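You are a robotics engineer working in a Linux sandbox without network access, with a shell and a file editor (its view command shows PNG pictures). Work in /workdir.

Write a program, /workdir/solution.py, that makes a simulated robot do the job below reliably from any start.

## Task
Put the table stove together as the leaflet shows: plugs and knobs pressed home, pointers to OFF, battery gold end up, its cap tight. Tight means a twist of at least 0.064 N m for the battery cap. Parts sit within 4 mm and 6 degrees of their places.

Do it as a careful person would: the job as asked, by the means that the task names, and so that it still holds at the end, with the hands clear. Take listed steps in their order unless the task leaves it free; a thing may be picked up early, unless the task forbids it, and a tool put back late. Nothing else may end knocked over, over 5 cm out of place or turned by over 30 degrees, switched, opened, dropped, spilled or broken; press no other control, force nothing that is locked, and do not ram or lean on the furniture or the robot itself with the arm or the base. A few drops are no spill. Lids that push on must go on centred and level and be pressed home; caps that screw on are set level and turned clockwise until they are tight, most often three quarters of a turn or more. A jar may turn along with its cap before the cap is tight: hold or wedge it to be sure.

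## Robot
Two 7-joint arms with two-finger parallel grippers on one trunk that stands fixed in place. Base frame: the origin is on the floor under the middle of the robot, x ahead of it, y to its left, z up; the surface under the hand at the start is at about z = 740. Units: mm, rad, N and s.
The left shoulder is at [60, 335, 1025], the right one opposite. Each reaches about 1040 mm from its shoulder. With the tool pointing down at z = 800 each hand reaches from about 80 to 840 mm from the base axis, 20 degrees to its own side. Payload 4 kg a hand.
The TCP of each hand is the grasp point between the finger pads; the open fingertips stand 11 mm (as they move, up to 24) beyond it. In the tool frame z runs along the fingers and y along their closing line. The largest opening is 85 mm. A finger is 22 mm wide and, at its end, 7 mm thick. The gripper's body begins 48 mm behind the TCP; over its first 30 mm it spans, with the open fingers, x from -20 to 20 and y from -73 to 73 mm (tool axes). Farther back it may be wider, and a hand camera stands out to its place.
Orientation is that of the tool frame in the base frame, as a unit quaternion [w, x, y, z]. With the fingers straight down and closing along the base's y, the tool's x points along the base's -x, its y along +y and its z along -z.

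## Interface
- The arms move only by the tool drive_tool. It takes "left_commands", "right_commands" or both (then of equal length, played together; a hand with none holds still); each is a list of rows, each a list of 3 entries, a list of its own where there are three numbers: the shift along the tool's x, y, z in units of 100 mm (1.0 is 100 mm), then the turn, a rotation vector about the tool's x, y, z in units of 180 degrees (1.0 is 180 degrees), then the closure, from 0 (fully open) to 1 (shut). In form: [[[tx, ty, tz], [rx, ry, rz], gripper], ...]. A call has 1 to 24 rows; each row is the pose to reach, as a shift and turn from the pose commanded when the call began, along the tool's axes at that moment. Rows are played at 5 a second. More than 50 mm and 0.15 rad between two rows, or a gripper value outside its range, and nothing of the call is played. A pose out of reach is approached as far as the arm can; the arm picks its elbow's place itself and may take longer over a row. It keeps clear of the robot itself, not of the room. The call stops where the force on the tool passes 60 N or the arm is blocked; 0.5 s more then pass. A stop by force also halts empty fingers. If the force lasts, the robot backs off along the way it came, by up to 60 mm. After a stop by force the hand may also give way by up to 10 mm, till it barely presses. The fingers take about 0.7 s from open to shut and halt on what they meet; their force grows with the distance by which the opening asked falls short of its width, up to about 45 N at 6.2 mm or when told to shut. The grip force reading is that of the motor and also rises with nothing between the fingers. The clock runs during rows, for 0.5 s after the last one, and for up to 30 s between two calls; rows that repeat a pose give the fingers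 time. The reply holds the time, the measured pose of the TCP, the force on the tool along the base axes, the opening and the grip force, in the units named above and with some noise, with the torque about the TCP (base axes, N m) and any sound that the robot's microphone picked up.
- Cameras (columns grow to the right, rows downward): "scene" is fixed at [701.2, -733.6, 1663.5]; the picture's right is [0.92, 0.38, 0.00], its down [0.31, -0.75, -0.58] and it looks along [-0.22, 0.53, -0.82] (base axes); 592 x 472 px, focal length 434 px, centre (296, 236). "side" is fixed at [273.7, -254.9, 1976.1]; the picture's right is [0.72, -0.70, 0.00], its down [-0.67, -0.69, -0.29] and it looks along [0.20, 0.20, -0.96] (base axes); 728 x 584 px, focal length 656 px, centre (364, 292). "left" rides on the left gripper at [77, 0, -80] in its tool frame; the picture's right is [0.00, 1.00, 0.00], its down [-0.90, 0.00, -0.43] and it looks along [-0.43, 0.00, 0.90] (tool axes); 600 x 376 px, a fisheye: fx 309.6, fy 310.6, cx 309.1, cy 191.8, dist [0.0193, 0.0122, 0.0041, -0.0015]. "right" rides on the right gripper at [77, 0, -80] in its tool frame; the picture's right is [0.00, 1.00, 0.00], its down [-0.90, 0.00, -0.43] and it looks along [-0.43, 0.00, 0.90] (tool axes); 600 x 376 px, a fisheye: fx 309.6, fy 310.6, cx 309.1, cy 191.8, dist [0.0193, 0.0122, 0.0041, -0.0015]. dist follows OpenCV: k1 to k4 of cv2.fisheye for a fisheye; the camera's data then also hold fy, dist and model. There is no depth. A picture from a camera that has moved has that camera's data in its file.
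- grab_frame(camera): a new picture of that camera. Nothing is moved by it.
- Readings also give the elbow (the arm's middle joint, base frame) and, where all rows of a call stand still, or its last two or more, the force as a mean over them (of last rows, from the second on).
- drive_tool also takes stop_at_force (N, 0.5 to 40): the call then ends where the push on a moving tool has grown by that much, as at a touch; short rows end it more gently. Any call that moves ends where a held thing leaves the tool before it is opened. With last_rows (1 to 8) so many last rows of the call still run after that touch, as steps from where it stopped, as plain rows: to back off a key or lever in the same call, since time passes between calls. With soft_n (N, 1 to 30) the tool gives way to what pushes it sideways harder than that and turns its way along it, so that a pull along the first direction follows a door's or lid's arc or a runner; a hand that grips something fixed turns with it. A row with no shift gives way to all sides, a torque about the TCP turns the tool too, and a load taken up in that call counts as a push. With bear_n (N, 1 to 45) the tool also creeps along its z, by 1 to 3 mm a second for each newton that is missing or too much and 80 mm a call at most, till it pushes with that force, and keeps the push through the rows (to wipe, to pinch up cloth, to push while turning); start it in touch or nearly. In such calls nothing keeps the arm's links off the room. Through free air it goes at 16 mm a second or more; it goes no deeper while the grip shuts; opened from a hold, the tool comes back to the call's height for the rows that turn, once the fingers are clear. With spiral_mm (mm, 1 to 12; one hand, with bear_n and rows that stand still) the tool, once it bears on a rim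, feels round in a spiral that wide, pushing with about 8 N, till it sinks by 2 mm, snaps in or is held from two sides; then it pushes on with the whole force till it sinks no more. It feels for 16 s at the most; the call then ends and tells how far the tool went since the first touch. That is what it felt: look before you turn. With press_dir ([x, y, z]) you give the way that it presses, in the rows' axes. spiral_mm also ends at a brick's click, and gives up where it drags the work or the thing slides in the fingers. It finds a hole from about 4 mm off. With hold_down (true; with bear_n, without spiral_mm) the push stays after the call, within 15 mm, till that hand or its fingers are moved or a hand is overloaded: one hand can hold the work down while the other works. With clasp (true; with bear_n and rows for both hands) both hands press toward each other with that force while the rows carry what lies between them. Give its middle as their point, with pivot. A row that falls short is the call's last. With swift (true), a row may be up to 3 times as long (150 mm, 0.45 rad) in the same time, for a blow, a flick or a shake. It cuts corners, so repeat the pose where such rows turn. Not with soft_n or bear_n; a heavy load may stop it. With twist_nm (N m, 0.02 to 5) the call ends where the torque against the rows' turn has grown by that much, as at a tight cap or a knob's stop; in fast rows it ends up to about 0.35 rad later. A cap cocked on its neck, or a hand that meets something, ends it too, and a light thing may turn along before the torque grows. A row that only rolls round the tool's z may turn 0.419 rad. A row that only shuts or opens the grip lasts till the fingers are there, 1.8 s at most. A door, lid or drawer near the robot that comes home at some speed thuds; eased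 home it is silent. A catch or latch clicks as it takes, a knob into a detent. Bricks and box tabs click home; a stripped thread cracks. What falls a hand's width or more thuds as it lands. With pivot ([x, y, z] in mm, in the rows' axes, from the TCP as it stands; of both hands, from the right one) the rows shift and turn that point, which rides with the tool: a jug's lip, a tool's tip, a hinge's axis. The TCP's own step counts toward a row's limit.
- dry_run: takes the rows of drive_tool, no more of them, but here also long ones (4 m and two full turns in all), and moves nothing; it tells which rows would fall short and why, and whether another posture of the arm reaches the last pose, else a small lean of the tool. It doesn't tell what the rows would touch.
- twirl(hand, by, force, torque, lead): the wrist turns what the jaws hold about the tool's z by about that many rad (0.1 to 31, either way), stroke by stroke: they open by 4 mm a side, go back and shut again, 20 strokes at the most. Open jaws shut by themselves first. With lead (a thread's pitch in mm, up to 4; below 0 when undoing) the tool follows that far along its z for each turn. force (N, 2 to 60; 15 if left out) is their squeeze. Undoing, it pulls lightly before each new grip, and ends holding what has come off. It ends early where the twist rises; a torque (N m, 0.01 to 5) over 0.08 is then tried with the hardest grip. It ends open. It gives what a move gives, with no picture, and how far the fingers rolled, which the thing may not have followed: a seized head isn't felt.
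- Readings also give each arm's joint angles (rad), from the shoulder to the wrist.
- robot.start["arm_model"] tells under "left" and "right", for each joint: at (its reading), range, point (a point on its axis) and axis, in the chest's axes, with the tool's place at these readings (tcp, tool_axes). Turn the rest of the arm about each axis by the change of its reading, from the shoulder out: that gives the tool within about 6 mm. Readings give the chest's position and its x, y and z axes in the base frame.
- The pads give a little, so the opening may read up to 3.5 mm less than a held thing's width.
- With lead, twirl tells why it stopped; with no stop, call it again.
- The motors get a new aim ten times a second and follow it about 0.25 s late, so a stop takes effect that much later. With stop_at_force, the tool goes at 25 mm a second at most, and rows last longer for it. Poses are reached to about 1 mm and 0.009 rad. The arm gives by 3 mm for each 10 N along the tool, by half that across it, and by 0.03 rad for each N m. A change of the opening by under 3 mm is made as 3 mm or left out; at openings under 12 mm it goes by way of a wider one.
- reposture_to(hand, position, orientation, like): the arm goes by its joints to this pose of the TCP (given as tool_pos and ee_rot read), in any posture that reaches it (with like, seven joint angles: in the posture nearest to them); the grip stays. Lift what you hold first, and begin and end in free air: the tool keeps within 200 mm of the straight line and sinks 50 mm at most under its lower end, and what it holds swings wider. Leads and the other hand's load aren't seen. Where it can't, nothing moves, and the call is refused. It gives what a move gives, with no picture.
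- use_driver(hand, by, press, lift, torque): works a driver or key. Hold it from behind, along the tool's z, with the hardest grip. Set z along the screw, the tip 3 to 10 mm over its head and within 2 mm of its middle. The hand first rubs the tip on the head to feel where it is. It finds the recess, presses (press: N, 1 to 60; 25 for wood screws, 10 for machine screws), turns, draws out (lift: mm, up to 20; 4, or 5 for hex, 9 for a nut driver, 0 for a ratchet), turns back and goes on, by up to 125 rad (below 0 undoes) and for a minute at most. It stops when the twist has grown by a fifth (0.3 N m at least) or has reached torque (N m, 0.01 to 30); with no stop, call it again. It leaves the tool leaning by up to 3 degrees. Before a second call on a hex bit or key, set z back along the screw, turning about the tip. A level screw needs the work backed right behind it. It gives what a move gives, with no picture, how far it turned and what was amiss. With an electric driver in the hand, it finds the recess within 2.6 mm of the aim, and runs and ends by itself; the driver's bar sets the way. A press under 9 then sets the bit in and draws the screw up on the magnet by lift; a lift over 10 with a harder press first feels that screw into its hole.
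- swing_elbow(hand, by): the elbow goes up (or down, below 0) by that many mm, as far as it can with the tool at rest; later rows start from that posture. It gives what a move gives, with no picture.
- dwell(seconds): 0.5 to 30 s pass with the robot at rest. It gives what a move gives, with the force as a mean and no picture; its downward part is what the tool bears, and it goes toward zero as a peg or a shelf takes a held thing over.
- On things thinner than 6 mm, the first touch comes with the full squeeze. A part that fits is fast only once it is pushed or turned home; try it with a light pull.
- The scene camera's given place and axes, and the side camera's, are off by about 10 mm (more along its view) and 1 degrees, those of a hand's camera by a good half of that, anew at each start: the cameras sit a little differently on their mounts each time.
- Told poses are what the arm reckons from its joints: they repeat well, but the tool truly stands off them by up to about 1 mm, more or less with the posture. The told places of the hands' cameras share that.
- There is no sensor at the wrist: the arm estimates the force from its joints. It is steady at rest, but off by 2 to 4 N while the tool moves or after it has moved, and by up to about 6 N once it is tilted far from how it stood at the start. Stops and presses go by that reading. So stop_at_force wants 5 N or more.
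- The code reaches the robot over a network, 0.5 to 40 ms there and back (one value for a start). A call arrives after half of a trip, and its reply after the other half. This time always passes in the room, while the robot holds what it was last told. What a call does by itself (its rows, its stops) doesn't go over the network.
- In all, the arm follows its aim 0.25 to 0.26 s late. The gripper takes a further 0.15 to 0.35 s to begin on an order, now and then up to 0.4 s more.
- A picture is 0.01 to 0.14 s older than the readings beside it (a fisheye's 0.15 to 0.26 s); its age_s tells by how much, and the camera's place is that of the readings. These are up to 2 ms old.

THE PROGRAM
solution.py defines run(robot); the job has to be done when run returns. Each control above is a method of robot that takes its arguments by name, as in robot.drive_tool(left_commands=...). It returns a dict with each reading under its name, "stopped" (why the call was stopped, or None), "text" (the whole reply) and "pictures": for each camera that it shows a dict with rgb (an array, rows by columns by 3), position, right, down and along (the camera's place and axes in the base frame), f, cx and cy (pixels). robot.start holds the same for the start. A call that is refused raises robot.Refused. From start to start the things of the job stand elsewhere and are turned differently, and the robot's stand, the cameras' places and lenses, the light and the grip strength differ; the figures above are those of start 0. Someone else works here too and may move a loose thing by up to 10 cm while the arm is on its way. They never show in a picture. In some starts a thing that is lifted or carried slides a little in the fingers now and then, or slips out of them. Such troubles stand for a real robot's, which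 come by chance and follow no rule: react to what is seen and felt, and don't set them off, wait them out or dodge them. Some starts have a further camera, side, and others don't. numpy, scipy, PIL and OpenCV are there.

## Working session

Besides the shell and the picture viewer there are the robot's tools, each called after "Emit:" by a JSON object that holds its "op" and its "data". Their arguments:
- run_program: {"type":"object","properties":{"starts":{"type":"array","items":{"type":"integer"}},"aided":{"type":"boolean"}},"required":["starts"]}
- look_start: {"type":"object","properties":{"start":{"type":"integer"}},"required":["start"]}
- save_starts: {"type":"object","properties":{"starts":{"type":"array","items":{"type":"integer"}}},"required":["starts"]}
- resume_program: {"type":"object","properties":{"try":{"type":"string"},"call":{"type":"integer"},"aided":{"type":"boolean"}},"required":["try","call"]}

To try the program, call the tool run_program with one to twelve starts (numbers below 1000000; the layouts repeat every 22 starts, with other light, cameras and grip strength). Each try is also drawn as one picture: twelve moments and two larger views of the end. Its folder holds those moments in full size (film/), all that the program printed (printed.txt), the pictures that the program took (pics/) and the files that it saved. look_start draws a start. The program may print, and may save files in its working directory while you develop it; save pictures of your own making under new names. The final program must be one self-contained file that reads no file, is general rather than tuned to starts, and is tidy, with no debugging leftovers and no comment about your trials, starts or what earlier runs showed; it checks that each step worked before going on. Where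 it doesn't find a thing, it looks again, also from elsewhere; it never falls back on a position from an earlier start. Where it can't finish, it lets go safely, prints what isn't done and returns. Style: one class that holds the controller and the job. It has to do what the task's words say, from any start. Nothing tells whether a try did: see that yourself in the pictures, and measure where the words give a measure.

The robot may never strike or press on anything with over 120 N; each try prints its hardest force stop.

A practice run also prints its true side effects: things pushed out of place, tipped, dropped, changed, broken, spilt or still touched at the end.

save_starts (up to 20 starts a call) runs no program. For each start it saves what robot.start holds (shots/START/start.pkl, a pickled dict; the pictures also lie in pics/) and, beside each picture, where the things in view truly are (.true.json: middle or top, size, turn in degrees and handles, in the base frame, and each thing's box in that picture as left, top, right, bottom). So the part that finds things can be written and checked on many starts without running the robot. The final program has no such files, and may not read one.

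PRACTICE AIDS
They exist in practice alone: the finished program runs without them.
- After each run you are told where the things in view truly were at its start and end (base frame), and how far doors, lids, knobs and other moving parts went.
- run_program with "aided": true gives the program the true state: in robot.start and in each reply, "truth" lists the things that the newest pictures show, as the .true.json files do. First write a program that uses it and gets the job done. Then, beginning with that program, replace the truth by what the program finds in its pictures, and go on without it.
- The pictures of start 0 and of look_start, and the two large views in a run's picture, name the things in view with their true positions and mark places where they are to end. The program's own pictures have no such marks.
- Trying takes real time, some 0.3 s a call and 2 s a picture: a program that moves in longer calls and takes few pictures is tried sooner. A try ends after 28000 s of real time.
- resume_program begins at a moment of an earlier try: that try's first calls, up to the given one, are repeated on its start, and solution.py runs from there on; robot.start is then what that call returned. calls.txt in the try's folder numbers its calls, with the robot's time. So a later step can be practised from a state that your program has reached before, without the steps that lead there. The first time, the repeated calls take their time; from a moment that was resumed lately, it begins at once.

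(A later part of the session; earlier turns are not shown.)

Emit:
{"op": "run_program", "data": {"starts": [0,1,2,3,4,5,6,8,9,10,11,17], "aided": true}}

```text
start 0: the program ran to its end; ended at 556 s after 298 calls; force stops 0; side effects: none; picture: runs/018_start0/film.png
truly, at the start (base frame, mm): table stove middle [496.0, 60.0, 789.0], turned -90.0 degrees; burner throat middle [694.0, 85.0, 754.0], turned 167.0 degrees; drip tray middle [355.0, 509.0, 746.0], turned -14.0 degrees; big burner head middle [733.0, 400.0, 751.0], turned -159.0 degrees; big burner cap middle [715.0, 248.0, 746.0], turned -19.0 degrees; round pan rest middle [553.0, 423.0, 772.0], turned -87.0 degrees; chrome knob ring middle [251.0, 77.0, 743.0], turned -102.0 degrees; burner throat middle [683.0, -137.0, 754.0], turned -136.0 degrees; drip tray middle [360.0, -325.0, 746.0], turned 96.0 degrees; small burner head middle [694.0, -49.0, 751.0], turned -35.0 degrees; small burner cap middle [742.0, -255.0, 746.0], turned -8.0 degrees; round pan rest middle [602.0, -426.0, 772.0], turned 149.0 degrees; chrome knob ring middle [286.0, -91.0, 743.0], turned 96.0 degrees; simmer cap middle [685.0, 144.0, 749.0], turned -131.0 degrees; ignition battery middle [323.0, 205.0, 765.0], turned -131.0 degrees; spark plug middle [317.0, 86.0, 770.0], turned -89.0 degrees
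truly, at the end (base frame, mm): table stove middle [496.0, 60.0, 789.0], turned -90.0 degrees; burner throat middle [526.0, 193.0, 816.0], turned -166.0 degrees; drip tray middle [526.0, 190.0, 808.0], turned -76.0 degrees; big burner head middle [526.0, 194.0, 831.0], turned -166.0 degrees; big burner cap middle [526.0, 195.0, 843.0], turned -26.0 degrees; round pan rest middle [553.0, 423.0, 772.0], turned -87.0 degrees; chrome knob ring middle [251.0, 77.0, 743.0], turned -102.0 degrees; burner throat middle [526.0, -47.0, 816.0], turned -121.0 degrees; drip tray middle [525.0, -47.0, 808.0], turned 109.0 degrees; small burner head middle [526.0, -46.0, 831.0], turned -35.0 degrees; small burner cap middle [527.0, -46.0, 843.0], turned 22.0 degrees; round pan rest middle [602.0, -426.0, 772.0], turned 149.0 degrees; chrome knob ring middle [286.0, -91.0, 743.0], turned 96.0 degrees; simmer cap middle [526.0, 195.0, 850.0], turned -129.0 degrees; ignition battery middle [323.0, 205.0, 765.0], turned -131.0 degrees; spark plug middle [569.0, -47.0, 809.0], turned -161.0 degrees
Mishap: the simmer cap is not seen on its seat.
Stopped, since no simmer cap was found. Not done: simmer cap, pan rest, pan rest, chrome ring, chrome ring, knob, knob, battery, battery cap.

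start 1: the program ran to its end; ended at 744 s after 415 calls; force stops 0; side effects: none; picture: runs/018_start1/film.png
truly, at the start (base frame, mm): table stove middle [545.0, 18.0, 789.0], turned -90.0 degrees; burner throat middle [777.0, 310.0, 754.0], turned -175.0 degrees; drip tray middle [376.0, 559.0, 746.0], turned 169.0 degrees; big burner head middle [746.0, 185.0, 751.0], turned 88.0 degrees; big burner cap middle [773.0, 14.0, 746.0], turned 126.0 degrees; round pan rest middle [671.0, 470.0, 772.0], turned 101.0 degrees; chrome knob ring middle [495.0, 400.0, 743.0], turned -131.0 degrees; burner throat middle [788.0, -91.0, 754.0], turned -88.0 degrees; drip tray middle [470.0, -363.0, 746.0], turned -11.0 degrees; small burner head middle [810.0, -170.0, 751.0], turned -94.0 degrees; small burner cap middle [735.0, -224.0, 746.0], turned 10.0 degrees; round pan rest middle [740.0, -431.0, 772.0], turned 31.0 degrees; chrome knob ring middle [366.0, -118.0, 743.0], turned 119.0 degrees; simmer cap middle [743.0, 92.0, 749.0], turned -94.0 degrees; ignition battery middle [388.0, 202.0, 765.0], turned -87.0 degrees; spark plug middle [330.0, 148.0, 770.0], turned -92.0 degrees
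truly, at the end (base frame, mm): table stove middle [545.0, 18.0, 789.0], turned -90.0 degrees; burner throat middle [577.0, 150.0, 816.0], turned 170.0 degrees; drip tray middle [575.0, 151.0, 808.0], turned 106.0 degrees; big burner head middle [577.0, 150.0, 831.0], turned 88.0 degrees; big burner cap middle [577.0, 150.0, 843.0], turned 141.0 degrees; round pan rest middle [577.0, 150.0, 834.0], turned 0.0 degrees; chrome knob ring middle [448.0, 77.0, 805.0], turned -176.0 degrees; burner throat middle [575.0, -90.0, 816.0], turned -73.0 degrees; drip tray middle [575.0, -90.0, 808.0], turned 18.0 degrees; small burner head middle [576.0, -90.0, 831.0], turned -79.0 degrees; small burner cap middle [576.0, -90.0, 843.0], turned 25.0 degrees; round pan rest middle [576.0, -91.0, 834.0], turned 89.0 degrees; chrome knob ring middle [448.0, -14.0, 805.0], turned -1.0 degrees; simmer cap middle [577.0, 149.0, 850.0], turned -94.0 degrees; ignition battery middle [449.0, -148.0, 809.0], turned -51.0 degrees; spark plug middle [617.0, -90.0, 809.0], turned -158.0 degrees
Mishap: no battery cap was found.
Stopped, since no battery cap was found. Not done: battery cap.

start 2: the program ran to its end; ended at 791 s after 388 calls; force stops 0; side effects: none; picture: runs/018_start2/film.png
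truly, at the start (base frame, mm): table stove middle [540.0, 87.0, 789.0], turned -90.0 degrees; burner throat middle [833.0, -163.0, 754.0], turned 154.0 degrees; drip tray middle [375.0, 527.0, 746.0], turned -97.0 degrees; big burner head middle [734.0, 282.0, 751.0], turned -92.0 degrees; big burner cap middle [817.0, 390.0, 746.0], turned 93.0 degrees; round pan rest middle [597.0, 479.0, 772.0], turned 73.0 degrees; chrome knob ring middle [370.0, 241.0, 743.0], turned -88.0 degrees; burner throat middle [765.0, -182.0, 754.0], turned 102.0 degrees; drip tray middle [392.0, -326.0, 746.0], turned 113.0 degrees; small burner head middle [794.0, -46.0, 751.0], turned -127.0 degrees; small burner cap middle [774.0, -265.0, 746.0], turned 123.0 degrees; round pan rest middle [595.0, -306.0, 772.0], turned -91.0 degrees; chrome knob ring middle [316.0, -16.0, 743.0], turned -101.0 degrees; simmer cap middle [734.0, 114.0, 749.0], turned 18.0 degrees; ignition battery middle [350.0, -187.0, 765.0], turned 25.0 degrees; spark plug middle [338.0, 134.0, 770.0], turned -83.0 degrees
truly, at the end (base frame, mm): table stove middle [540.0, 87.0, 789.0], turned -90.0 degrees; burner throat middle [571.0, 220.0, 816.0], turned -163.0 degrees; drip tray middle [571.0, 221.0, 808.0], turned -142.0 degrees; big burner head middle [571.0, 220.0, 831.0], turned -107.0 degrees; big burner cap middle [571.0, 220.0, 843.0], turned 79.0 degrees; round pan rest middle [570.0, 220.0, 834.0], turned 0.0 degrees; chrome knob ring middle [442.0, 145.0, 805.0], turned -118.0 degrees; burner throat middle [570.0, -20.0, 816.0], turned 116.0 degrees; drip tray middle [571.0, -20.0, 808.0], turned 99.0 degrees; small burner head middle [570.0, -20.0, 831.0], turned -113.0 degrees; small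 burner cap middle [571.0, -20.0, 843.0], turned 153.0 degrees; round pan rest middle [573.0, -20.0, 834.0], turned -90.0 degrees; chrome knob ring middle [442.0, 55.0, 805.0], turned -101.0 degrees; simmer cap middle [572.0, 220.0, 850.0], turned 19.0 degrees; ignition battery middle [445.0, -80.0, 809.0], turned 13.0 degrees; spark plug middle [613.0, -20.0, 809.0], turned -157.0 degrees
The stove is put together.

start 3: the program ran to its end; ended at 512 s after 272 calls; force stops 0; side effects: none; picture: runs/018_start3/film.png
truly, at the start (base frame, mm): table stove middle [556.0, 102.0, 789.0], turned -90.0 degrees; burner throat middle [732.0, -123.0, 754.0], turned -127.0 degrees; drip tray middle [400.0, 480.0, 746.0], turned 75.0 degrees; big burner head middle [756.0, 246.0, 751.0], turned -10.0 degrees; big burner cap middle [876.0, 398.0, 746.0], turned 48.0 degrees; round pan rest middle [606.0, 564.0, 772.0], turned 98.0 degrees; chrome knob ring middle [350.0, 197.0, 743.0], turned -67.0 degrees; burner throat middle [738.0, 113.0, 754.0], turned 43.0 degrees; drip tray middle [400.0, -376.0, 746.0], turned -91.0 degrees; small burner head middle [837.0, -172.0, 751.0], turned 69.0 degrees; small burner cap middle [404.0, -194.0, 746.0], turned -110.0 degrees; round pan rest middle [607.0, -298.0, 772.0], turned -79.0 degrees; chrome knob ring middle [320.0, -240.0, 743.0], turned 2.0 degrees; simmer cap middle [831.0, 235.0, 749.0], turned 116.0 degrees; ignition battery middle [296.0, 58.0, 765.0], turned 7.0 degrees; spark plug middle [366.0, 112.0, 770.0], turned -103.0 degrees
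truly, at the end (base frame, mm): 
Mishap: the right hand was stopped: stopped in row 5 (right hand): the held thing left the tool; the commanded pose is now the measured one.
Mishap: the jaws shut to 0.0 mm on the drip tray.
Mishap: the left hand was stopped: stopped in row 5 (left hand): the held thing left the tool; the commanded pose is now the measured one.
Mishap: the jaws shut to 0.0 mm on the big cap.
Mishap: the jaws shut to 0.0 mm on the big cap.
Mishap: the big cap did not go onto its seat.
Stopped, since the left hand was stopped: stopped in row 10 (left hand): the held thing left the tool; the commanded pose is now the measured one. Not done: big cap, small cap, simmer cap, pan rest, pan rest, chrome ring, chrome ring, knob, knob, battery, battery cap.

start 4: the program ran to its end; ended at 1000 s after 491 calls; force stops 0; side effects: none; picture: runs/018_start4/film.png
truly, at the start (base frame, mm): table stove middle [505.0, 42.0, 789.0], turned -90.0 degrees; burner throat middle [686.0, 84.0, 754.0], turned -173.0 degrees; drip tray middle [349.0, 502.0, 746.0], turned 56.0 degrees; big burner head middle [695.0, 172.0, 751.0], turned -80.0 degrees; big burner cap middle [690.0, 295.0, 746.0], turned -88.0 degrees; round pan rest middle [642.0, 489.0, 772.0], turned 30.0 degrees; chrome knob ring middle [263.0, 201.0, 743.0], turned 38.0 degrees; burner throat middle [765.0, 41.0, 754.0], turned 80.0 degrees; drip tray middle [364.0, -323.0, 746.0], turned -61.0 degrees; small burner head middle [758.0, -134.0, 751.0], turned 176.0 degrees; small burner cap middle [739.0, -234.0, 746.0], turned -17.0 degrees; round pan rest middle [619.0, -378.0, 772.0], turned -9.0 degrees; chrome knob ring middle [284.0, -104.0, 743.0], turned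 54.0 degrees; simmer cap middle [784.0, 143.0, 749.0], turned -54.0 degrees; ignition battery middle [327.0, -164.0, 765.0], turned 63.0 degrees; spark plug middle [298.0, 111.0, 770.0], turned -89.0 degrees
truly, at the end (base frame, mm): table stove middle [505.0, 42.0, 789.0], turned -90.0 degrees; burner throat middle [536.0, 174.0, 816.0], turned 172.0 degrees; drip tray middle [535.0, 175.0, 808.0], turned 11.0 degrees; big burner head middle [536.0, 175.0, 831.0], turned -80.0 degrees; big burner cap middle [536.0, 175.0, 843.0], turned -102.0 degrees; round pan rest middle [536.0, 176.0, 834.0], turned 0.0 degrees; chrome knob ring middle [408.0, 100.0, 805.0], turned 60.0 degrees; burner throat middle [535.0, -66.0, 816.0], turned 50.0 degrees; drip tray middle [535.0, -68.0, 808.0], turned -33.0 degrees; small burner head middle [535.0, -67.0, 831.0], turned 176.0 degrees; small burner cap middle [536.0, -68.0, 843.0], turned -3.0 degrees; round pan rest middle [538.0, -67.0, 834.0], turned -1.0 degrees; chrome knob ring middle [408.0, 10.0, 805.0], turned 25.0 degrees; simmer cap middle [536.0, 176.0, 850.0], turned -53.0 degrees; ignition battery middle [410.0, -125.0, 809.0], turned 70.0 degrees; spark plug middle [578.0, -66.0, 809.0], turned -44.0 degrees
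Mishap: the jaws shut to 0.0 mm on the chrome ring.
Mishap: the jaws shut to 0.0 mm on the chrome ring.
Mishap: the jaws shut to 0.0 mm on the chrome ring.
The stove is put together.

start 5: the program ran to its end; ended at 698 s after 393 calls; force stops 0; side effects: none; picture: runs/018_start5/film.png
truly, at the start (base frame, mm): table stove middle [480.0, 30.0, 789.0], turned -90.0 degrees; burner throat middle [714.0, 56.0, 754.0], turned 15.0 degrees; drip tray middle [342.0, 458.0, 746.0], turned -108.0 degrees; big burner head middle [680.0, 179.0, 751.0], turned -99.0 degrees; big burner cap middle [695.0, 312.0, 746.0], turned -69.0 degrees; round pan rest middle [605.0, 491.0, 772.0], turned -76.0 degrees; chrome knob ring middle [286.0, 168.0, 743.0], turned -88.0 degrees; burner throat middle [776.0, -187.0, 754.0], turned -160.0 degrees; drip tray middle [277.0, -324.0, 746.0], turned 177.0 degrees; small burner head middle [684.0, -151.0, 751.0], turned 126.0 degrees; small burner cap middle [671.0, -313.0, 746.0], turned -18.0 degrees; round pan rest middle [520.0, -368.0, 772.0], turned -99.0 degrees; chrome knob ring middle [296.0, -102.0, 743.0], turned 113.0 degrees; simmer cap middle [772.0, 333.0, 749.0], turned -70.0 degrees; ignition battery middle [268.0, 338.0, 765.0], turned 81.0 degrees; spark plug middle [296.0, 85.0, 770.0], turned -89.0 degrees
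truly, at the end (base frame, mm): table stove middle [480.0, 30.0, 789.0], turned -90.0 degrees; burner throat middle [509.0, 163.0, 816.0], turned 30.0 degrees; drip tray middle [509.0, 162.0, 808.0], turned -168.0 degrees; big burner head middle [509.0, 163.0, 831.0], turned -99.0 degrees; big burner cap middle [508.0, 162.0, 843.0], turned -84.0 degrees; round pan rest middle [508.0, 163.0, 834.0], turned -180.0 degrees; chrome knob ring middle [381.0, 87.0, 805.0], turned -73.0 degrees; burner throat middle [511.0, -77.0, 816.0], turned -146.0 degrees; drip tray middle [511.0, -78.0, 808.0], turned 162.0 degrees; small burner head middle [512.0, -77.0, 831.0], turned 141.0 degrees; small burner cap middle [513.0, -77.0, 843.0], turned 12.0 degrees; round pan rest middle [513.0, -77.0, 834.0], turned -90.0 degrees; chrome knob ring middle [383.0, -3.0, 805.0], turned 128.0 degrees; simmer cap middle [509.0, 162.0, 850.0], turned -84.0 degrees; ignition battery middle [386.0, -138.0, 809.0], turned 111.0 degrees; spark plug middle [553.0, -77.0, 809.0], turned -158.0 degrees
Mishap: the jaws shut to 0.0 mm on the throat.
Mishap: a pose was out of the right hand's reach.
Mishap: a pose was out of the right hand's reach.
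Mishap: a pose was out of the right hand's reach.
Mishap: a pose was out of the right hand's reach.
Mishap: a pose was out of the right hand's reach.
Stopped, since the battery cap could not be mounted. Not done: battery cap.

start 6: the program ran to its end; ended at 817 s after 404 calls; force stops 0; side effects: none; picture: runs/018_start6/film.png
truly, at the start (base frame, mm): table stove middle [540.0, 38.0, 789.0], turned -90.0 degrees; burner throat middle [742.0, 60.0, 754.0], turned -112.0 degrees; drip tray middle [408.0, 409.0, 746.0], turned -94.0 degrees; big burner head middle [776.0, 187.0, 751.0], turned 113.0 degrees; big burner cap middle [768.0, 312.0, 746.0], turned 107.0 degrees; round pan rest middle [686.0, 530.0, 772.0], turned 47.0 degrees; chrome knob ring middle [621.0, 339.0, 743.0], turned -14.0 degrees; burner throat middle [706.0, -93.0, 754.0], turned 86.0 degrees; drip tray middle [450.0, -330.0, 746.0], turned 60.0 degrees; small burner head middle [782.0, -162.0, 751.0], turned -118.0 degrees; small burner cap middle [836.0, -253.0, 746.0], turned 134.0 degrees; round pan rest middle [661.0, -435.0, 772.0], turned 180.0 degrees; chrome knob ring middle [365.0, -179.0, 743.0], turned 175.0 degrees; simmer cap middle [779.0, -38.0, 749.0], turned -108.0 degrees; ignition battery middle [344.0, 217.0, 765.0], turned 65.0 degrees; spark plug middle [341.0, 139.0, 770.0], turned -105.0 degrees
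truly, at the end (base frame, mm): table stove middle [540.0, 38.0, 789.0], turned -90.0 degrees; burner throat middle [570.0, 171.0, 816.0], turned -158.0 degrees; drip tray middle [571.0, 171.0, 808.0], turned -124.0 degrees; big burner head middle [570.0, 172.0, 831.0], turned 113.0 degrees; big burner cap middle [570.0, 172.0, 843.0], turned 91.0 degrees; round pan rest middle [572.0, 172.0, 834.0], turned 0.0 degrees; chrome knob ring middle [443.0, 96.0, 805.0], turned 15.0 degrees; burner throat middle [571.0, -70.0, 816.0], turned 115.0 degrees; drip tray middle [571.0, -70.0, 808.0], turned 77.0 degrees; small burner head middle [571.0, -71.0, 831.0], turned -104.0 degrees; small burner cap middle [572.0, -71.0, 843.0], turned 164.0 degrees; round pan rest middle [572.0, -72.0, 834.0], turned -90.0 degrees; chrome knob ring middle [442.0, 6.0, 805.0], turned -124.0 degrees; simmer cap middle [571.0, 172.0, 850.0], turned -79.0 degrees; ignition battery middle [445.0, -130.0, 809.0], turned 21.0 degrees; spark plug middle [613.0, -70.0, 809.0], turned -158.0 degrees
Mishap: the jaws shut to 0.0 mm on the throat.
The stove is put together.

start 8: the program ran to its end; ended at 339 s after 191 calls; force stops 0; side effects: none; picture: runs/018_start8/film.png
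truly, at the start (base frame, mm): table stove middle [540.0, 87.0, 789.0], turned -90.0 degrees; burner throat middle [835.0, 418.0, 754.0], turned -136.0 degrees; drip tray middle [375.0, 545.0, 746.0], turned -3.0 degrees; big burner head middle [751.0, 281.0, 751.0], turned 169.0 degrees; big burner cap middle [705.0, 430.0, 746.0], turned -20.0 degrees; round pan rest middle [560.0, 484.0, 772.0], turned -89.0 degrees; chrome knob ring middle [366.0, 219.0, 743.0], turned -2.0 degrees; burner throat middle [815.0, 65.0, 754.0], turned 17.0 degrees; drip tray middle [402.0, -351.0, 746.0], turned -174.0 degrees; small burner head middle [541.0, -221.0, 751.0], turned -8.0 degrees; small burner cap middle [769.0, -109.0, 746.0], turned -113.0 degrees; round pan rest middle [836.0, -273.0, 772.0], turned 168.0 degrees; chrome knob ring middle [355.0, -78.0, 743.0], turned -118.0 degrees; simmer cap middle [773.0, 189.0, 749.0], turned -55.0 degrees; ignition battery middle [299.0, 136.0, 765.0], turned -41.0 degrees; spark plug middle [367.0, 146.0, 770.0], turned -86.0 degrees
truly, at the end (base frame, mm): table stove middle [540.0, 87.0, 789.0], turned -90.0 degrees; burner throat middle [571.0, 220.0, 816.0], turned -151.0 degrees; drip tray middle [572.0, 221.0, 808.0], turned -47.0 degrees; big burner head middle [570.0, 220.0, 831.0], turned 154.0 degrees; big burner cap middle [705.0, 430.0, 746.0], turned -20.0 degrees; round pan rest middle [560.0, 484.0, 772.0], turned -89.0 degrees; chrome knob ring middle [366.0, 219.0, 743.0], turned -2.0 degrees; burner throat middle [571.0, -20.0, 816.0], turned 2.0 degrees; drip tray middle [572.0, -19.0, 808.0], turned 172.0 degrees; small burner head middle [571.0, -20.0, 831.0], turned 7.0 degrees; small burner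 cap middle [769.0, -109.0, 746.0], turned -113.0 degrees; round pan rest middle [836.0, -273.0, 772.0], turned 168.0 degrees; chrome knob ring middle [355.0, -78.0, 743.0], turned -118.0 degrees; simmer cap middle [773.0, 189.0, 749.0], turned -55.0 degrees; ignition battery middle [299.0, 136.0, 765.0], turned -41.0 degrees; spark plug middle [613.0, -20.0, 809.0], turned -26.0 degrees
Mishap: a pose was out of the left hand's reach.
Stopped, since a pose was out of the left hand's reach. Not done: big cap, small cap, simmer cap, pan rest, pan rest, chrome ring, chrome ring, knob, knob, battery, battery cap.

start 9: the program ran to its end; ended at 826 s after 416 calls; force stops 0; side effects: none; picture: runs/018_start9/film.png
truly, at the start (base frame, mm): table stove middle [490.0, 37.0, 789.0], turned -90.0 degrees; burner throat middle [670.0, 81.0, 754.0], turned 102.0 degrees; drip tray middle [336.0, 484.0, 746.0], turned -91.0 degrees; big burner head middle [714.0, 185.0, 751.0], turned 135.0 degrees; big burner cap middle [763.0, 372.0, 746.0], turned 172.0 degrees; round pan rest middle [540.0, 492.0, 772.0], turned 76.0 degrees; chrome knob ring middle [282.0, 328.0, 743.0], turned -22.0 degrees; burner throat middle [756.0, 13.0, 754.0], turned -176.0 degrees; drip tray middle [347.0, -340.0, 746.0], turned -97.0 degrees; small burner head middle [675.0, -6.0, 751.0], turned 69.0 degrees; small burner cap middle [689.0, -129.0, 746.0], turned -18.0 degrees; round pan rest middle [559.0, -358.0, 772.0], turned -71.0 degrees; chrome knob ring middle [295.0, -56.0, 743.0], turned -73.0 degrees; simmer cap middle [633.0, 328.0, 749.0], turned -143.0 degrees; ignition battery middle [306.0, -210.0, 765.0], turned 67.0 degrees; spark plug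 middle [260.0, 133.0, 770.0], turned -83.0 degrees
truly, at the end (base frame, mm): table stove middle [490.0, 38.0, 789.0], turned -90.0 degrees; burner throat middle [520.0, 170.0, 816.0], turned 102.0 degrees; drip tray middle [520.0, 171.0, 808.0], turned -136.0 degrees; big burner head middle [520.0, 170.0, 831.0], turned 134.0 degrees; big burner cap middle [521.0, 170.0, 843.0], turned 157.0 degrees; round pan rest middle [520.0, 171.0, 834.0], turned 0.0 degrees; chrome knob ring middle [392.0, 96.0, 805.0], turned 180.0 degrees; burner throat middle [520.0, -70.0, 816.0], turned 169.0 degrees; drip tray middle [521.0, -69.0, 808.0], turned -84.0 degrees; small burner head middle [520.0, -70.0, 831.0], turned 39.0 degrees; small burner cap middle [521.0, -69.0, 843.0], turned -3.0 degrees; round pan rest middle [521.0, -69.0, 834.0], turned 0.0 degrees; chrome knob ring middle [392.0, 6.0, 805.0], turned -73.0 degrees; simmer cap middle [521.0, 171.0, 850.0], turned 172.0 degrees; ignition battery middle [395.0, -130.0, 809.0], turned 77.0 degrees; spark plug middle [562.0, -70.0, 809.0], turned -41.0 degrees
Mishap: the jaws shut to 0.0 mm on the chrome ring.
Mishap: the jaws shut to 0.0 mm on the chrome ring.
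Mishap: the fingers met something 4 mm above their place on the chrome ring.
The stove is put together.

start 10: the program ran to its end; ended at 813 s after 395 calls; force stops 0; side effects: none; picture: runs/018_start10/film.png
truly, at the start (base frame, mm): table stove middle [475.0, -25.0, 789.0], turned -89.0 degrees; burner throat middle [673.0, 23.0, 754.0], turned -64.0 degrees; drip tray middle [324.0, 347.0, 746.0], turned 97.0 degrees; big burner head middle [761.0, 22.0, 751.0], turned 79.0 degrees; big burner cap middle [739.0, 203.0, 746.0], turned -152.0 degrees; round pan rest middle [693.0, 406.0, 772.0], turned -35.0 degrees; chrome knob ring middle [282.0, 137.0, 743.0], turned -22.0 degrees; burner throat middle [646.0, 143.0, 754.0], turned -13.0 degrees; drip tray middle [307.0, -490.0, 746.0], turned -8.0 degrees; small burner head middle [667.0, -238.0, 751.0], turned 170.0 degrees; small burner cap middle [663.0, -413.0, 746.0], turned 83.0 degrees; round pan rest middle [534.0, -570.0, 772.0], turned 19.0 degrees; chrome knob ring middle [294.0, -209.0, 743.0], turned -101.0 degrees; simmer cap middle [675.0, -139.0, 749.0], turned -26.0 degrees; ignition battery middle [379.0, -381.0, 765.0], turned 9.0 degrees; spark plug middle [278.0, -22.0, 770.0], turned -81.0 degrees
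truly, at the end (base frame, mm): table stove middle [475.0, -25.0, 789.0], turned -89.0 degrees; burner throat middle [507.0, -132.0, 816.0], turned -94.0 degrees; drip tray middle [504.0, 108.0, 808.0], turned 99.0 degrees; big burner head middle [504.0, 108.0, 831.0], turned 59.0 degrees; big burner cap middle [504.0, 108.0, 843.0], turned -167.0 degrees; round pan rest middle [505.0, 108.0, 834.0], turned -89.0 degrees; chrome knob ring middle [377.0, 30.0, 805.0], turned -37.0 degrees; burner throat middle [503.0, 107.0, 816.0], turned -43.0 degrees; drip tray middle [507.0, -133.0, 808.0], turned 13.0 degrees; small burner head middle [507.0, -132.0, 831.0], turned -175.0 degrees; small burner cap middle [508.0, -132.0, 843.0], turned 128.0 degrees; round pan rest middle [509.0, -131.0, 834.0], turned 91.0 degrees; chrome knob ring middle [378.0, -60.0, 805.0], turned 20.0 degrees; simmer cap middle [504.0, 108.0, 850.0], turned 5.0 degrees; ignition battery middle [383.0, -194.0, 809.0], turned 45.0 degrees; spark plug middle [549.0, -132.0, 809.0], turned -153.0 degrees
The stove is put together.

start 11: the program ran to its end; ended at 792 s after 387 calls; force stops 0; side effects: none; picture: runs/018_start11/film.png
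truly, at the start (base frame, mm): table stove middle [490.0, -62.0, 789.0], turned -90.0 degrees; burner throat middle [618.0, 242.0, 754.0], turned 170.0 degrees; drip tray middle [422.0, 352.0, 746.0], turned 44.0 degrees; big burner head middle [749.0, 70.0, 751.0], turned -95.0 degrees; big burner cap middle [751.0, 202.0, 746.0], turned -29.0 degrees; round pan rest middle [669.0, 406.0, 772.0], turned -37.0 degrees; chrome knob ring middle [280.0, 75.0, 743.0], turned -104.0 degrees; burner throat middle [720.0, -72.0, 754.0], turned -146.0 degrees; drip tray middle [364.0, -475.0, 746.0], turned 100.0 degrees; small burner head middle [718.0, -175.0, 751.0], turned -26.0 degrees; small burner cap middle [712.0, -368.0, 746.0], turned 71.0 degrees; round pan rest middle [558.0, -420.0, 772.0], turned -90.0 degrees; chrome knob ring middle [293.0, -152.0, 743.0], turned -20.0 degrees; simmer cap middle [789.0, -198.0, 749.0], turned -19.0 degrees; ignition battery middle [334.0, 135.0, 765.0], turned 153.0 degrees; spark plug middle [311.0, -4.0, 770.0], turned -93.0 degrees
truly, at the end (base frame, mm): table stove middle [490.0, -62.0, 789.0], turned -90.0 degrees; burner throat middle [520.0, 70.0, 816.0], turned -161.0 degrees; drip tray middle [520.0, 70.0, 808.0], turned -3.0 degrees; big burner head middle [520.0, 69.0, 831.0], turned -109.0 degrees; big burner cap middle [520.0, 69.0, 843.0], turned -43.0 degrees; round pan rest middle [521.0, 69.0, 834.0], turned -90.0 degrees; chrome knob ring middle [392.0, -5.0, 805.0], turned -119.0 degrees; burner throat middle [520.0, -169.0, 816.0], turned -146.0 degrees; drip tray middle [519.0, -171.0, 808.0], turned 146.0 degrees; small burner head middle [520.0, -170.0, 831.0], turned -26.0 degrees; small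 burner cap middle [519.0, -170.0, 843.0], turned 86.0 degrees; round pan rest middle [520.0, -170.0, 834.0], turned 0.0 degrees; chrome knob ring middle [392.0, -94.0, 805.0], turned -36.0 degrees; simmer cap middle [521.0, 68.0, 850.0], turned 10.0 degrees; ignition battery middle [394.0, -230.0, 809.0], turned 174.0 degrees; spark plug middle [562.0, -170.0, 809.0], turned -152.0 degrees
The stove is put together.

start 17: the program ran to its end; ended at 799 s after 394 calls; force stops 0; side effects: none; picture: runs/018_start17/film.png
truly, at the start (base frame, mm): table stove middle [530.0, 77.0, 789.0], turned -91.0 degrees; burner throat middle [742.0, 63.0, 754.0], turned -104.0 degrees; drip tray middle [420.0, 586.0, 746.0], turned 171.0 degrees; big burner head middle [794.0, 181.0, 751.0], turned -7.0 degrees; big burner cap middle [734.0, 364.0, 746.0], turned 35.0 degrees; round pan rest middle [641.0, 571.0, 772.0], turned 107.0 degrees; chrome knob ring middle [470.0, 374.0, 743.0], turned -81.0 degrees; burner throat middle [850.0, -135.0, 754.0], turned -6.0 degrees; drip tray middle [435.0, -368.0, 746.0], turned -178.0 degrees; small burner head middle [809.0, -9.0, 751.0], turned 105.0 degrees; small burner cap middle [757.0, -237.0, 746.0], turned -158.0 degrees; round pan rest middle [617.0, -280.0, 772.0], turned -90.0 degrees; chrome knob ring middle [317.0, -32.0, 743.0], turned 1.0 degrees; simmer cap middle [763.0, -145.0, 749.0], turned -129.0 degrees; ignition battery middle [364.0, -92.0, 765.0], turned 51.0 degrees; spark plug middle [323.0, 200.0, 770.0], turned -89.0 degrees
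truly, at the end (base frame, mm): table stove middle [530.0, 77.0, 789.0], turned -91.0 degrees; burner throat middle [563.0, 209.0, 816.0], turned -104.0 degrees; drip tray middle [563.0, 210.0, 808.0], turned 111.0 degrees; big burner head middle [563.0, 208.0, 831.0], turned -6.0 degrees; big burner cap middle [563.0, 208.0, 843.0], turned 20.0 degrees; round pan rest middle [563.0, 208.0, 834.0], turned -1.0 degrees; chrome knob ring middle [434.0, 136.0, 805.0], turned 174.0 degrees; burner throat middle [559.0, -30.0, 816.0], turned 9.0 degrees; drip tray middle [557.0, -31.0, 808.0], turned -132.0 degrees; small burner head middle [559.0, -30.0, 831.0], turned 105.0 degrees; small burner cap middle [559.0, -31.0, 843.0], turned -143.0 degrees; round pan rest middle [560.0, -30.0, 834.0], turned -91.0 degrees; chrome knob ring middle [431.0, 46.0, 805.0], turned 0.0 degrees; simmer cap middle [563.0, 208.0, 850.0], turned -84.0 degrees; ignition battery middle [433.0, -88.0, 809.0], turned 78.0 degrees; spark plug middle [601.0, -32.0, 809.0], turned -158.0 degrees
The stove is put together.
```

```bash
cd /workdir; wc -l src/*.py; python dev/sumlog.py runs/018_start*
```

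```text
   23 src/a_head.py
  181 src/b_geo.py
  108 src/c_kinds.py
  195 src/d_find.py
  149 src/e_plan.py
  254 src/f_ctrl.py
  286 src/g_job.py
 1196 total
== runs/018_start0
 213 drip tray   ap(-1.4,0.9).85 ap(0.7,-0.3).83 L0 ai(-1.0,-1.2).29 STOVE fi(0.8,0.5).66 fi(0.6,0.1).68 ai(-0.6,-0.9).31 H(3.1,-1.7).53 in(-0.2,-1.5).69
 393 simmer cap  ap(-1.6,0.1).70 ap(1.0,-0.0).52 L0 ai(0.6,-1.3).84 H(2.2,0.0).92 SPIRAL in(-1.9,3.1).95 in(-0.9,3.9).87 !! inspect simmer cap RuntimeError('the simmer cap is not seen on its seat') SEARCH !! search simmer cap RuntimeError('no simmer cap was found')
== runs/018_start1
 413 pan rest    ap(-0.4,0.4).77 ap(-0.4,0.5).78 L0 ai(-0.1,0.1).76 H(2.8,0.1).27 in(0.8,-0.1).64
 641 battery cap SEARCH !! search battery cap RuntimeError('no battery cap was found')
== runs/018_start10
 282 big head    ap(4.1,-0.3).02 SEARCH ap(0.0,0.6).84 ap(-0.1,-0.3).76 L0.30 ai(-0.1,-0.3).76 H(-1.3,0.0).52 in(0.4,0.6).73
 670 battery cap ap(-0.2,0.1).95 ap(0.2,0.0).96 R0.20 ai(0.1,0.1).87 H(-0.0,-0.1).79 SPIRAL [the twist at the wrist rose to the torque asked f] in(0.2,-0.2).82
== runs/018_start11
== runs/018_start17
  98 throat      ap(0.5,-0.1).70 ap(-0.1,-0.3).93 R0.40 ai(0.3,-0.9).78 H(0.7,-0.0).74 SPIRAL in(0.1,0.5).78
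== runs/018_start2
  94 throat      ap(0.2,0.1).80 ap(-0.0,0.0).95 R0.10 ai(0.1,0.7).71 H(-0.1,0.1).71 SPIRAL in(-0.7,-0.5).67
 641 battery cap ap(-1.1,-0.1).95 ap(0.6,0.0).91 L0.20 ai(-0.1,0.3).87 H(-1.0,0.0).70 SPIRAL [the twist at the wrist rose to the torque asked f] in(0.0,-0.6).74
== runs/018_start3
 242 drip tray   ap(-0.4,0.2).83 ap(0.3,0.0).82 R0 [stopped in row 5 (right hand): the held thing lef] !! take drip tray RuntimeError('the right hand was stopped: stopped in row 5 (right hand): the held thing left the tool; the commanded pose is SEARCH ap(0.3,-0.1).88 ap(-0.2,0.5).86 R0 !! take drip tray RuntimeError('the jaws shut to 0.0 mm on the drip tray') ap(2.0,-7.8).01 SEARCH ap(-0.2,-0.1).91 ap(-0.1,0.1).86 R0 ai(1.2,0.3).53 H(-2.5,-1.9).35 SPIRAL in(-1.9,0.8).60
 395 big cap     ap(-0.9,0.6).68 ap(0.6,0.2).66 L0.40 [stopped in row 5 (left hand): the held thing left] !! aim big cap RuntimeError('the left hand was stopped: stopped in row 5 (left hand): the held thing left the tool; the commanded pose is now t SEARCH ap(0.8,0.6).49 ap(2.6,-1.3).54 L0.50 !! take big cap RuntimeError('the jaws shut to 0.0 mm on the big cap') ap(9.7,-2.2).33 SEARCH ap(0.3,0.4).53 ap(1.8,-2.3).42 L0.60 !! take big cap RuntimeError('the jaws shut to 0.0 mm on the big cap') ap(10.3,-2.0).45 ap(2.3,-1.7).46 ap(1.5,-3.1).38 L0.70 ai(-1.7,0.1).71 H(-0.6,0.2).35 SPIRAL ai(0.7,0.3).75 H(-0.7,0.7).30 SPIRAL ai(-0.1,0.3).72 H(-0.5,1.4).33 SPIRAL !! seat big cap RuntimeError('the big cap did not go onto its seat') <thud> [stopped in row 10 (left hand): the held thing lef] !! recover big cap RuntimeError('the left hand was stopped: stopped in row 10 (left hand): the held thing left the tool; the commanded pose is
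== runs/018_start4
 327 big cap     SEARCH ap(-1.2,0.7).61 ap(4.2,1.9).31 SEARCH ap(2.2,-2.0).15 SEARCH ap(-1.1,0.7).67 ap(0.4,-0.5).51 L0 ai(-0.1,1.1).66 H(-0.4,0.5).49 in(0.0,0.1).72
 569 pan rest    ap(-0.0,-0.2).80 ap(-0.1,0.3).82 R0 ai(0.8,-3.5).87 H(0.7,-0.3).61 SPIRAL in(1.5,1.2).65
 642 chrome ring ap(-0.2,0.0).97 ap(0.1,0.0).89 R0.20 !! take chrome ring RuntimeError('the jaws shut to 0.0 mm on the chrome ring') ap(-4.9,2.4).95 ap(-0.0,0.3).92 R0.20 [stopped in row 1 (right hand): the held thing lef] !! take chrome ring RuntimeError('the jaws shut to 0.0 mm on the chrome ring') ap(1.5,2.3).30 SEARCH ap(-0.0,0.8).95 ap(0.0,-0.2).93 R-0.2 [stopped in row 1 (right hand): the held thing lef] !! take chrome ring RuntimeError('the jaws shut to 0.0 mm on the chrome ring') ap(2.8,2.3).27 SEARCH ap(0.1,0.1).86 ap(-0.1,0.2).92 L-0.1 ai(-0.2,0.5).98 H(-1.1,-0.1).95 in(-1.4,0.5).60
 847 battery cap ap(-0.8,0.5).94 ap(0.5,0.0).92 L0.20 ai(1.1,-0.0).92 H(0.0,-0.0).70 SPIRAL [the twist at the wrist rose to the torque asked f] in(-0.3,0.1).85
== runs/018_start5
  91 throat      ap(0.1,-0.7).75 ap(0.5,-0.2).96 R0.20 !! take throat RuntimeError('the jaws shut to 0.0 mm on the throat') ap(-2.6,-2.9).03 SEARCH ap(-0.3,-0.6).76 ap(0.2,0.1).90 R0.10 ai(-0.1,0.6).62 H(-0.3,-0.1).77 in(0.1,0.4).65
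 352 big cap     ap(-0.2,-0.5).89 ap(2.5,1.2).27 SEARCH ap(-0.6,-0.6).83 ap(2.8,1.0).31 L0 ai(-1.3,-0.1).74 H(-0.5,-0.1).92 in(0.2,-0.3).91
 666 battery cap !! approach battery cap RuntimeError("a pose was out of the right hand's reach") !! approach battery cap RuntimeError("a pose was out of the right hand's reach") !! approach battery cap RuntimeError("a pose was out of the right hand's reach") !! approach battery cap RuntimeError("a pose was out of the right hand's reach") !! approach battery cap RuntimeError("a pose was out of the right hand's reach") !! mount battery cap RuntimeError('the battery cap could not be mounted')
== runs/018_start6
  54 throat      ap(0.5,0.0).76 ap(0.1,-0.2).95 L0.20 !! take throat RuntimeError('the jaws shut to 0.0 mm on the throat') ap(-1.1,4.3).03 SEARCH ap(-1.0,-0.1).68 ap(0.2,-0.2).76 L0.10 ai(-0.3,0.1).91 H(-0.9,0.1).71 in(0.1,0.3).76
== runs/018_start8
 320 big cap     ap(-0.9,0.1).78 ap(3.6,1.6).30 SEARCH !! search big cap RuntimeError("a pose was out of the left hand's reach")
== runs/018_start9
 487 chrome ring ap(-0.9,0.2).93 ap(-0.2,0.1).95 L-0.2 [stopped in row 2 (left hand): the held thing left] !! take chrome ring RuntimeError('the jaws shut to 0.0 mm on the chrome ring') ap(1.4,-2.5).29 SEARCH ap(-0.8,-0.6).68 ap(0.0,0.5).81 L-0.2 [stopped in row 2 (left hand): the held thing left] !! take chrome ring RuntimeError('the jaws shut to 0.0 mm on the chrome ring') ap(-3.5,4.2).91 ap(0.6,-0.6).95 L-0.2 !! take chrome ring RuntimeError('the fingers met something 4 mm above their place on the chrome ring') ap(0.0,0.0).00 SEARCH ap(0.5,-0.6).91 ap(-0.1,-0.0).97 L0 ai(-0.2,0.0).98 H(-0.8,0.0).96 in(0.1,0.1).59
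 678 battery cap ap(-0.4,-1.2).98 ap(-0.1,-0.0).91 R0.20 ai(0.6,-0.4).88 H(-0.5,0.1).78 SPIRAL [the twist at the wrist rose to the torque asked f] in(0.1,0.0).72
```

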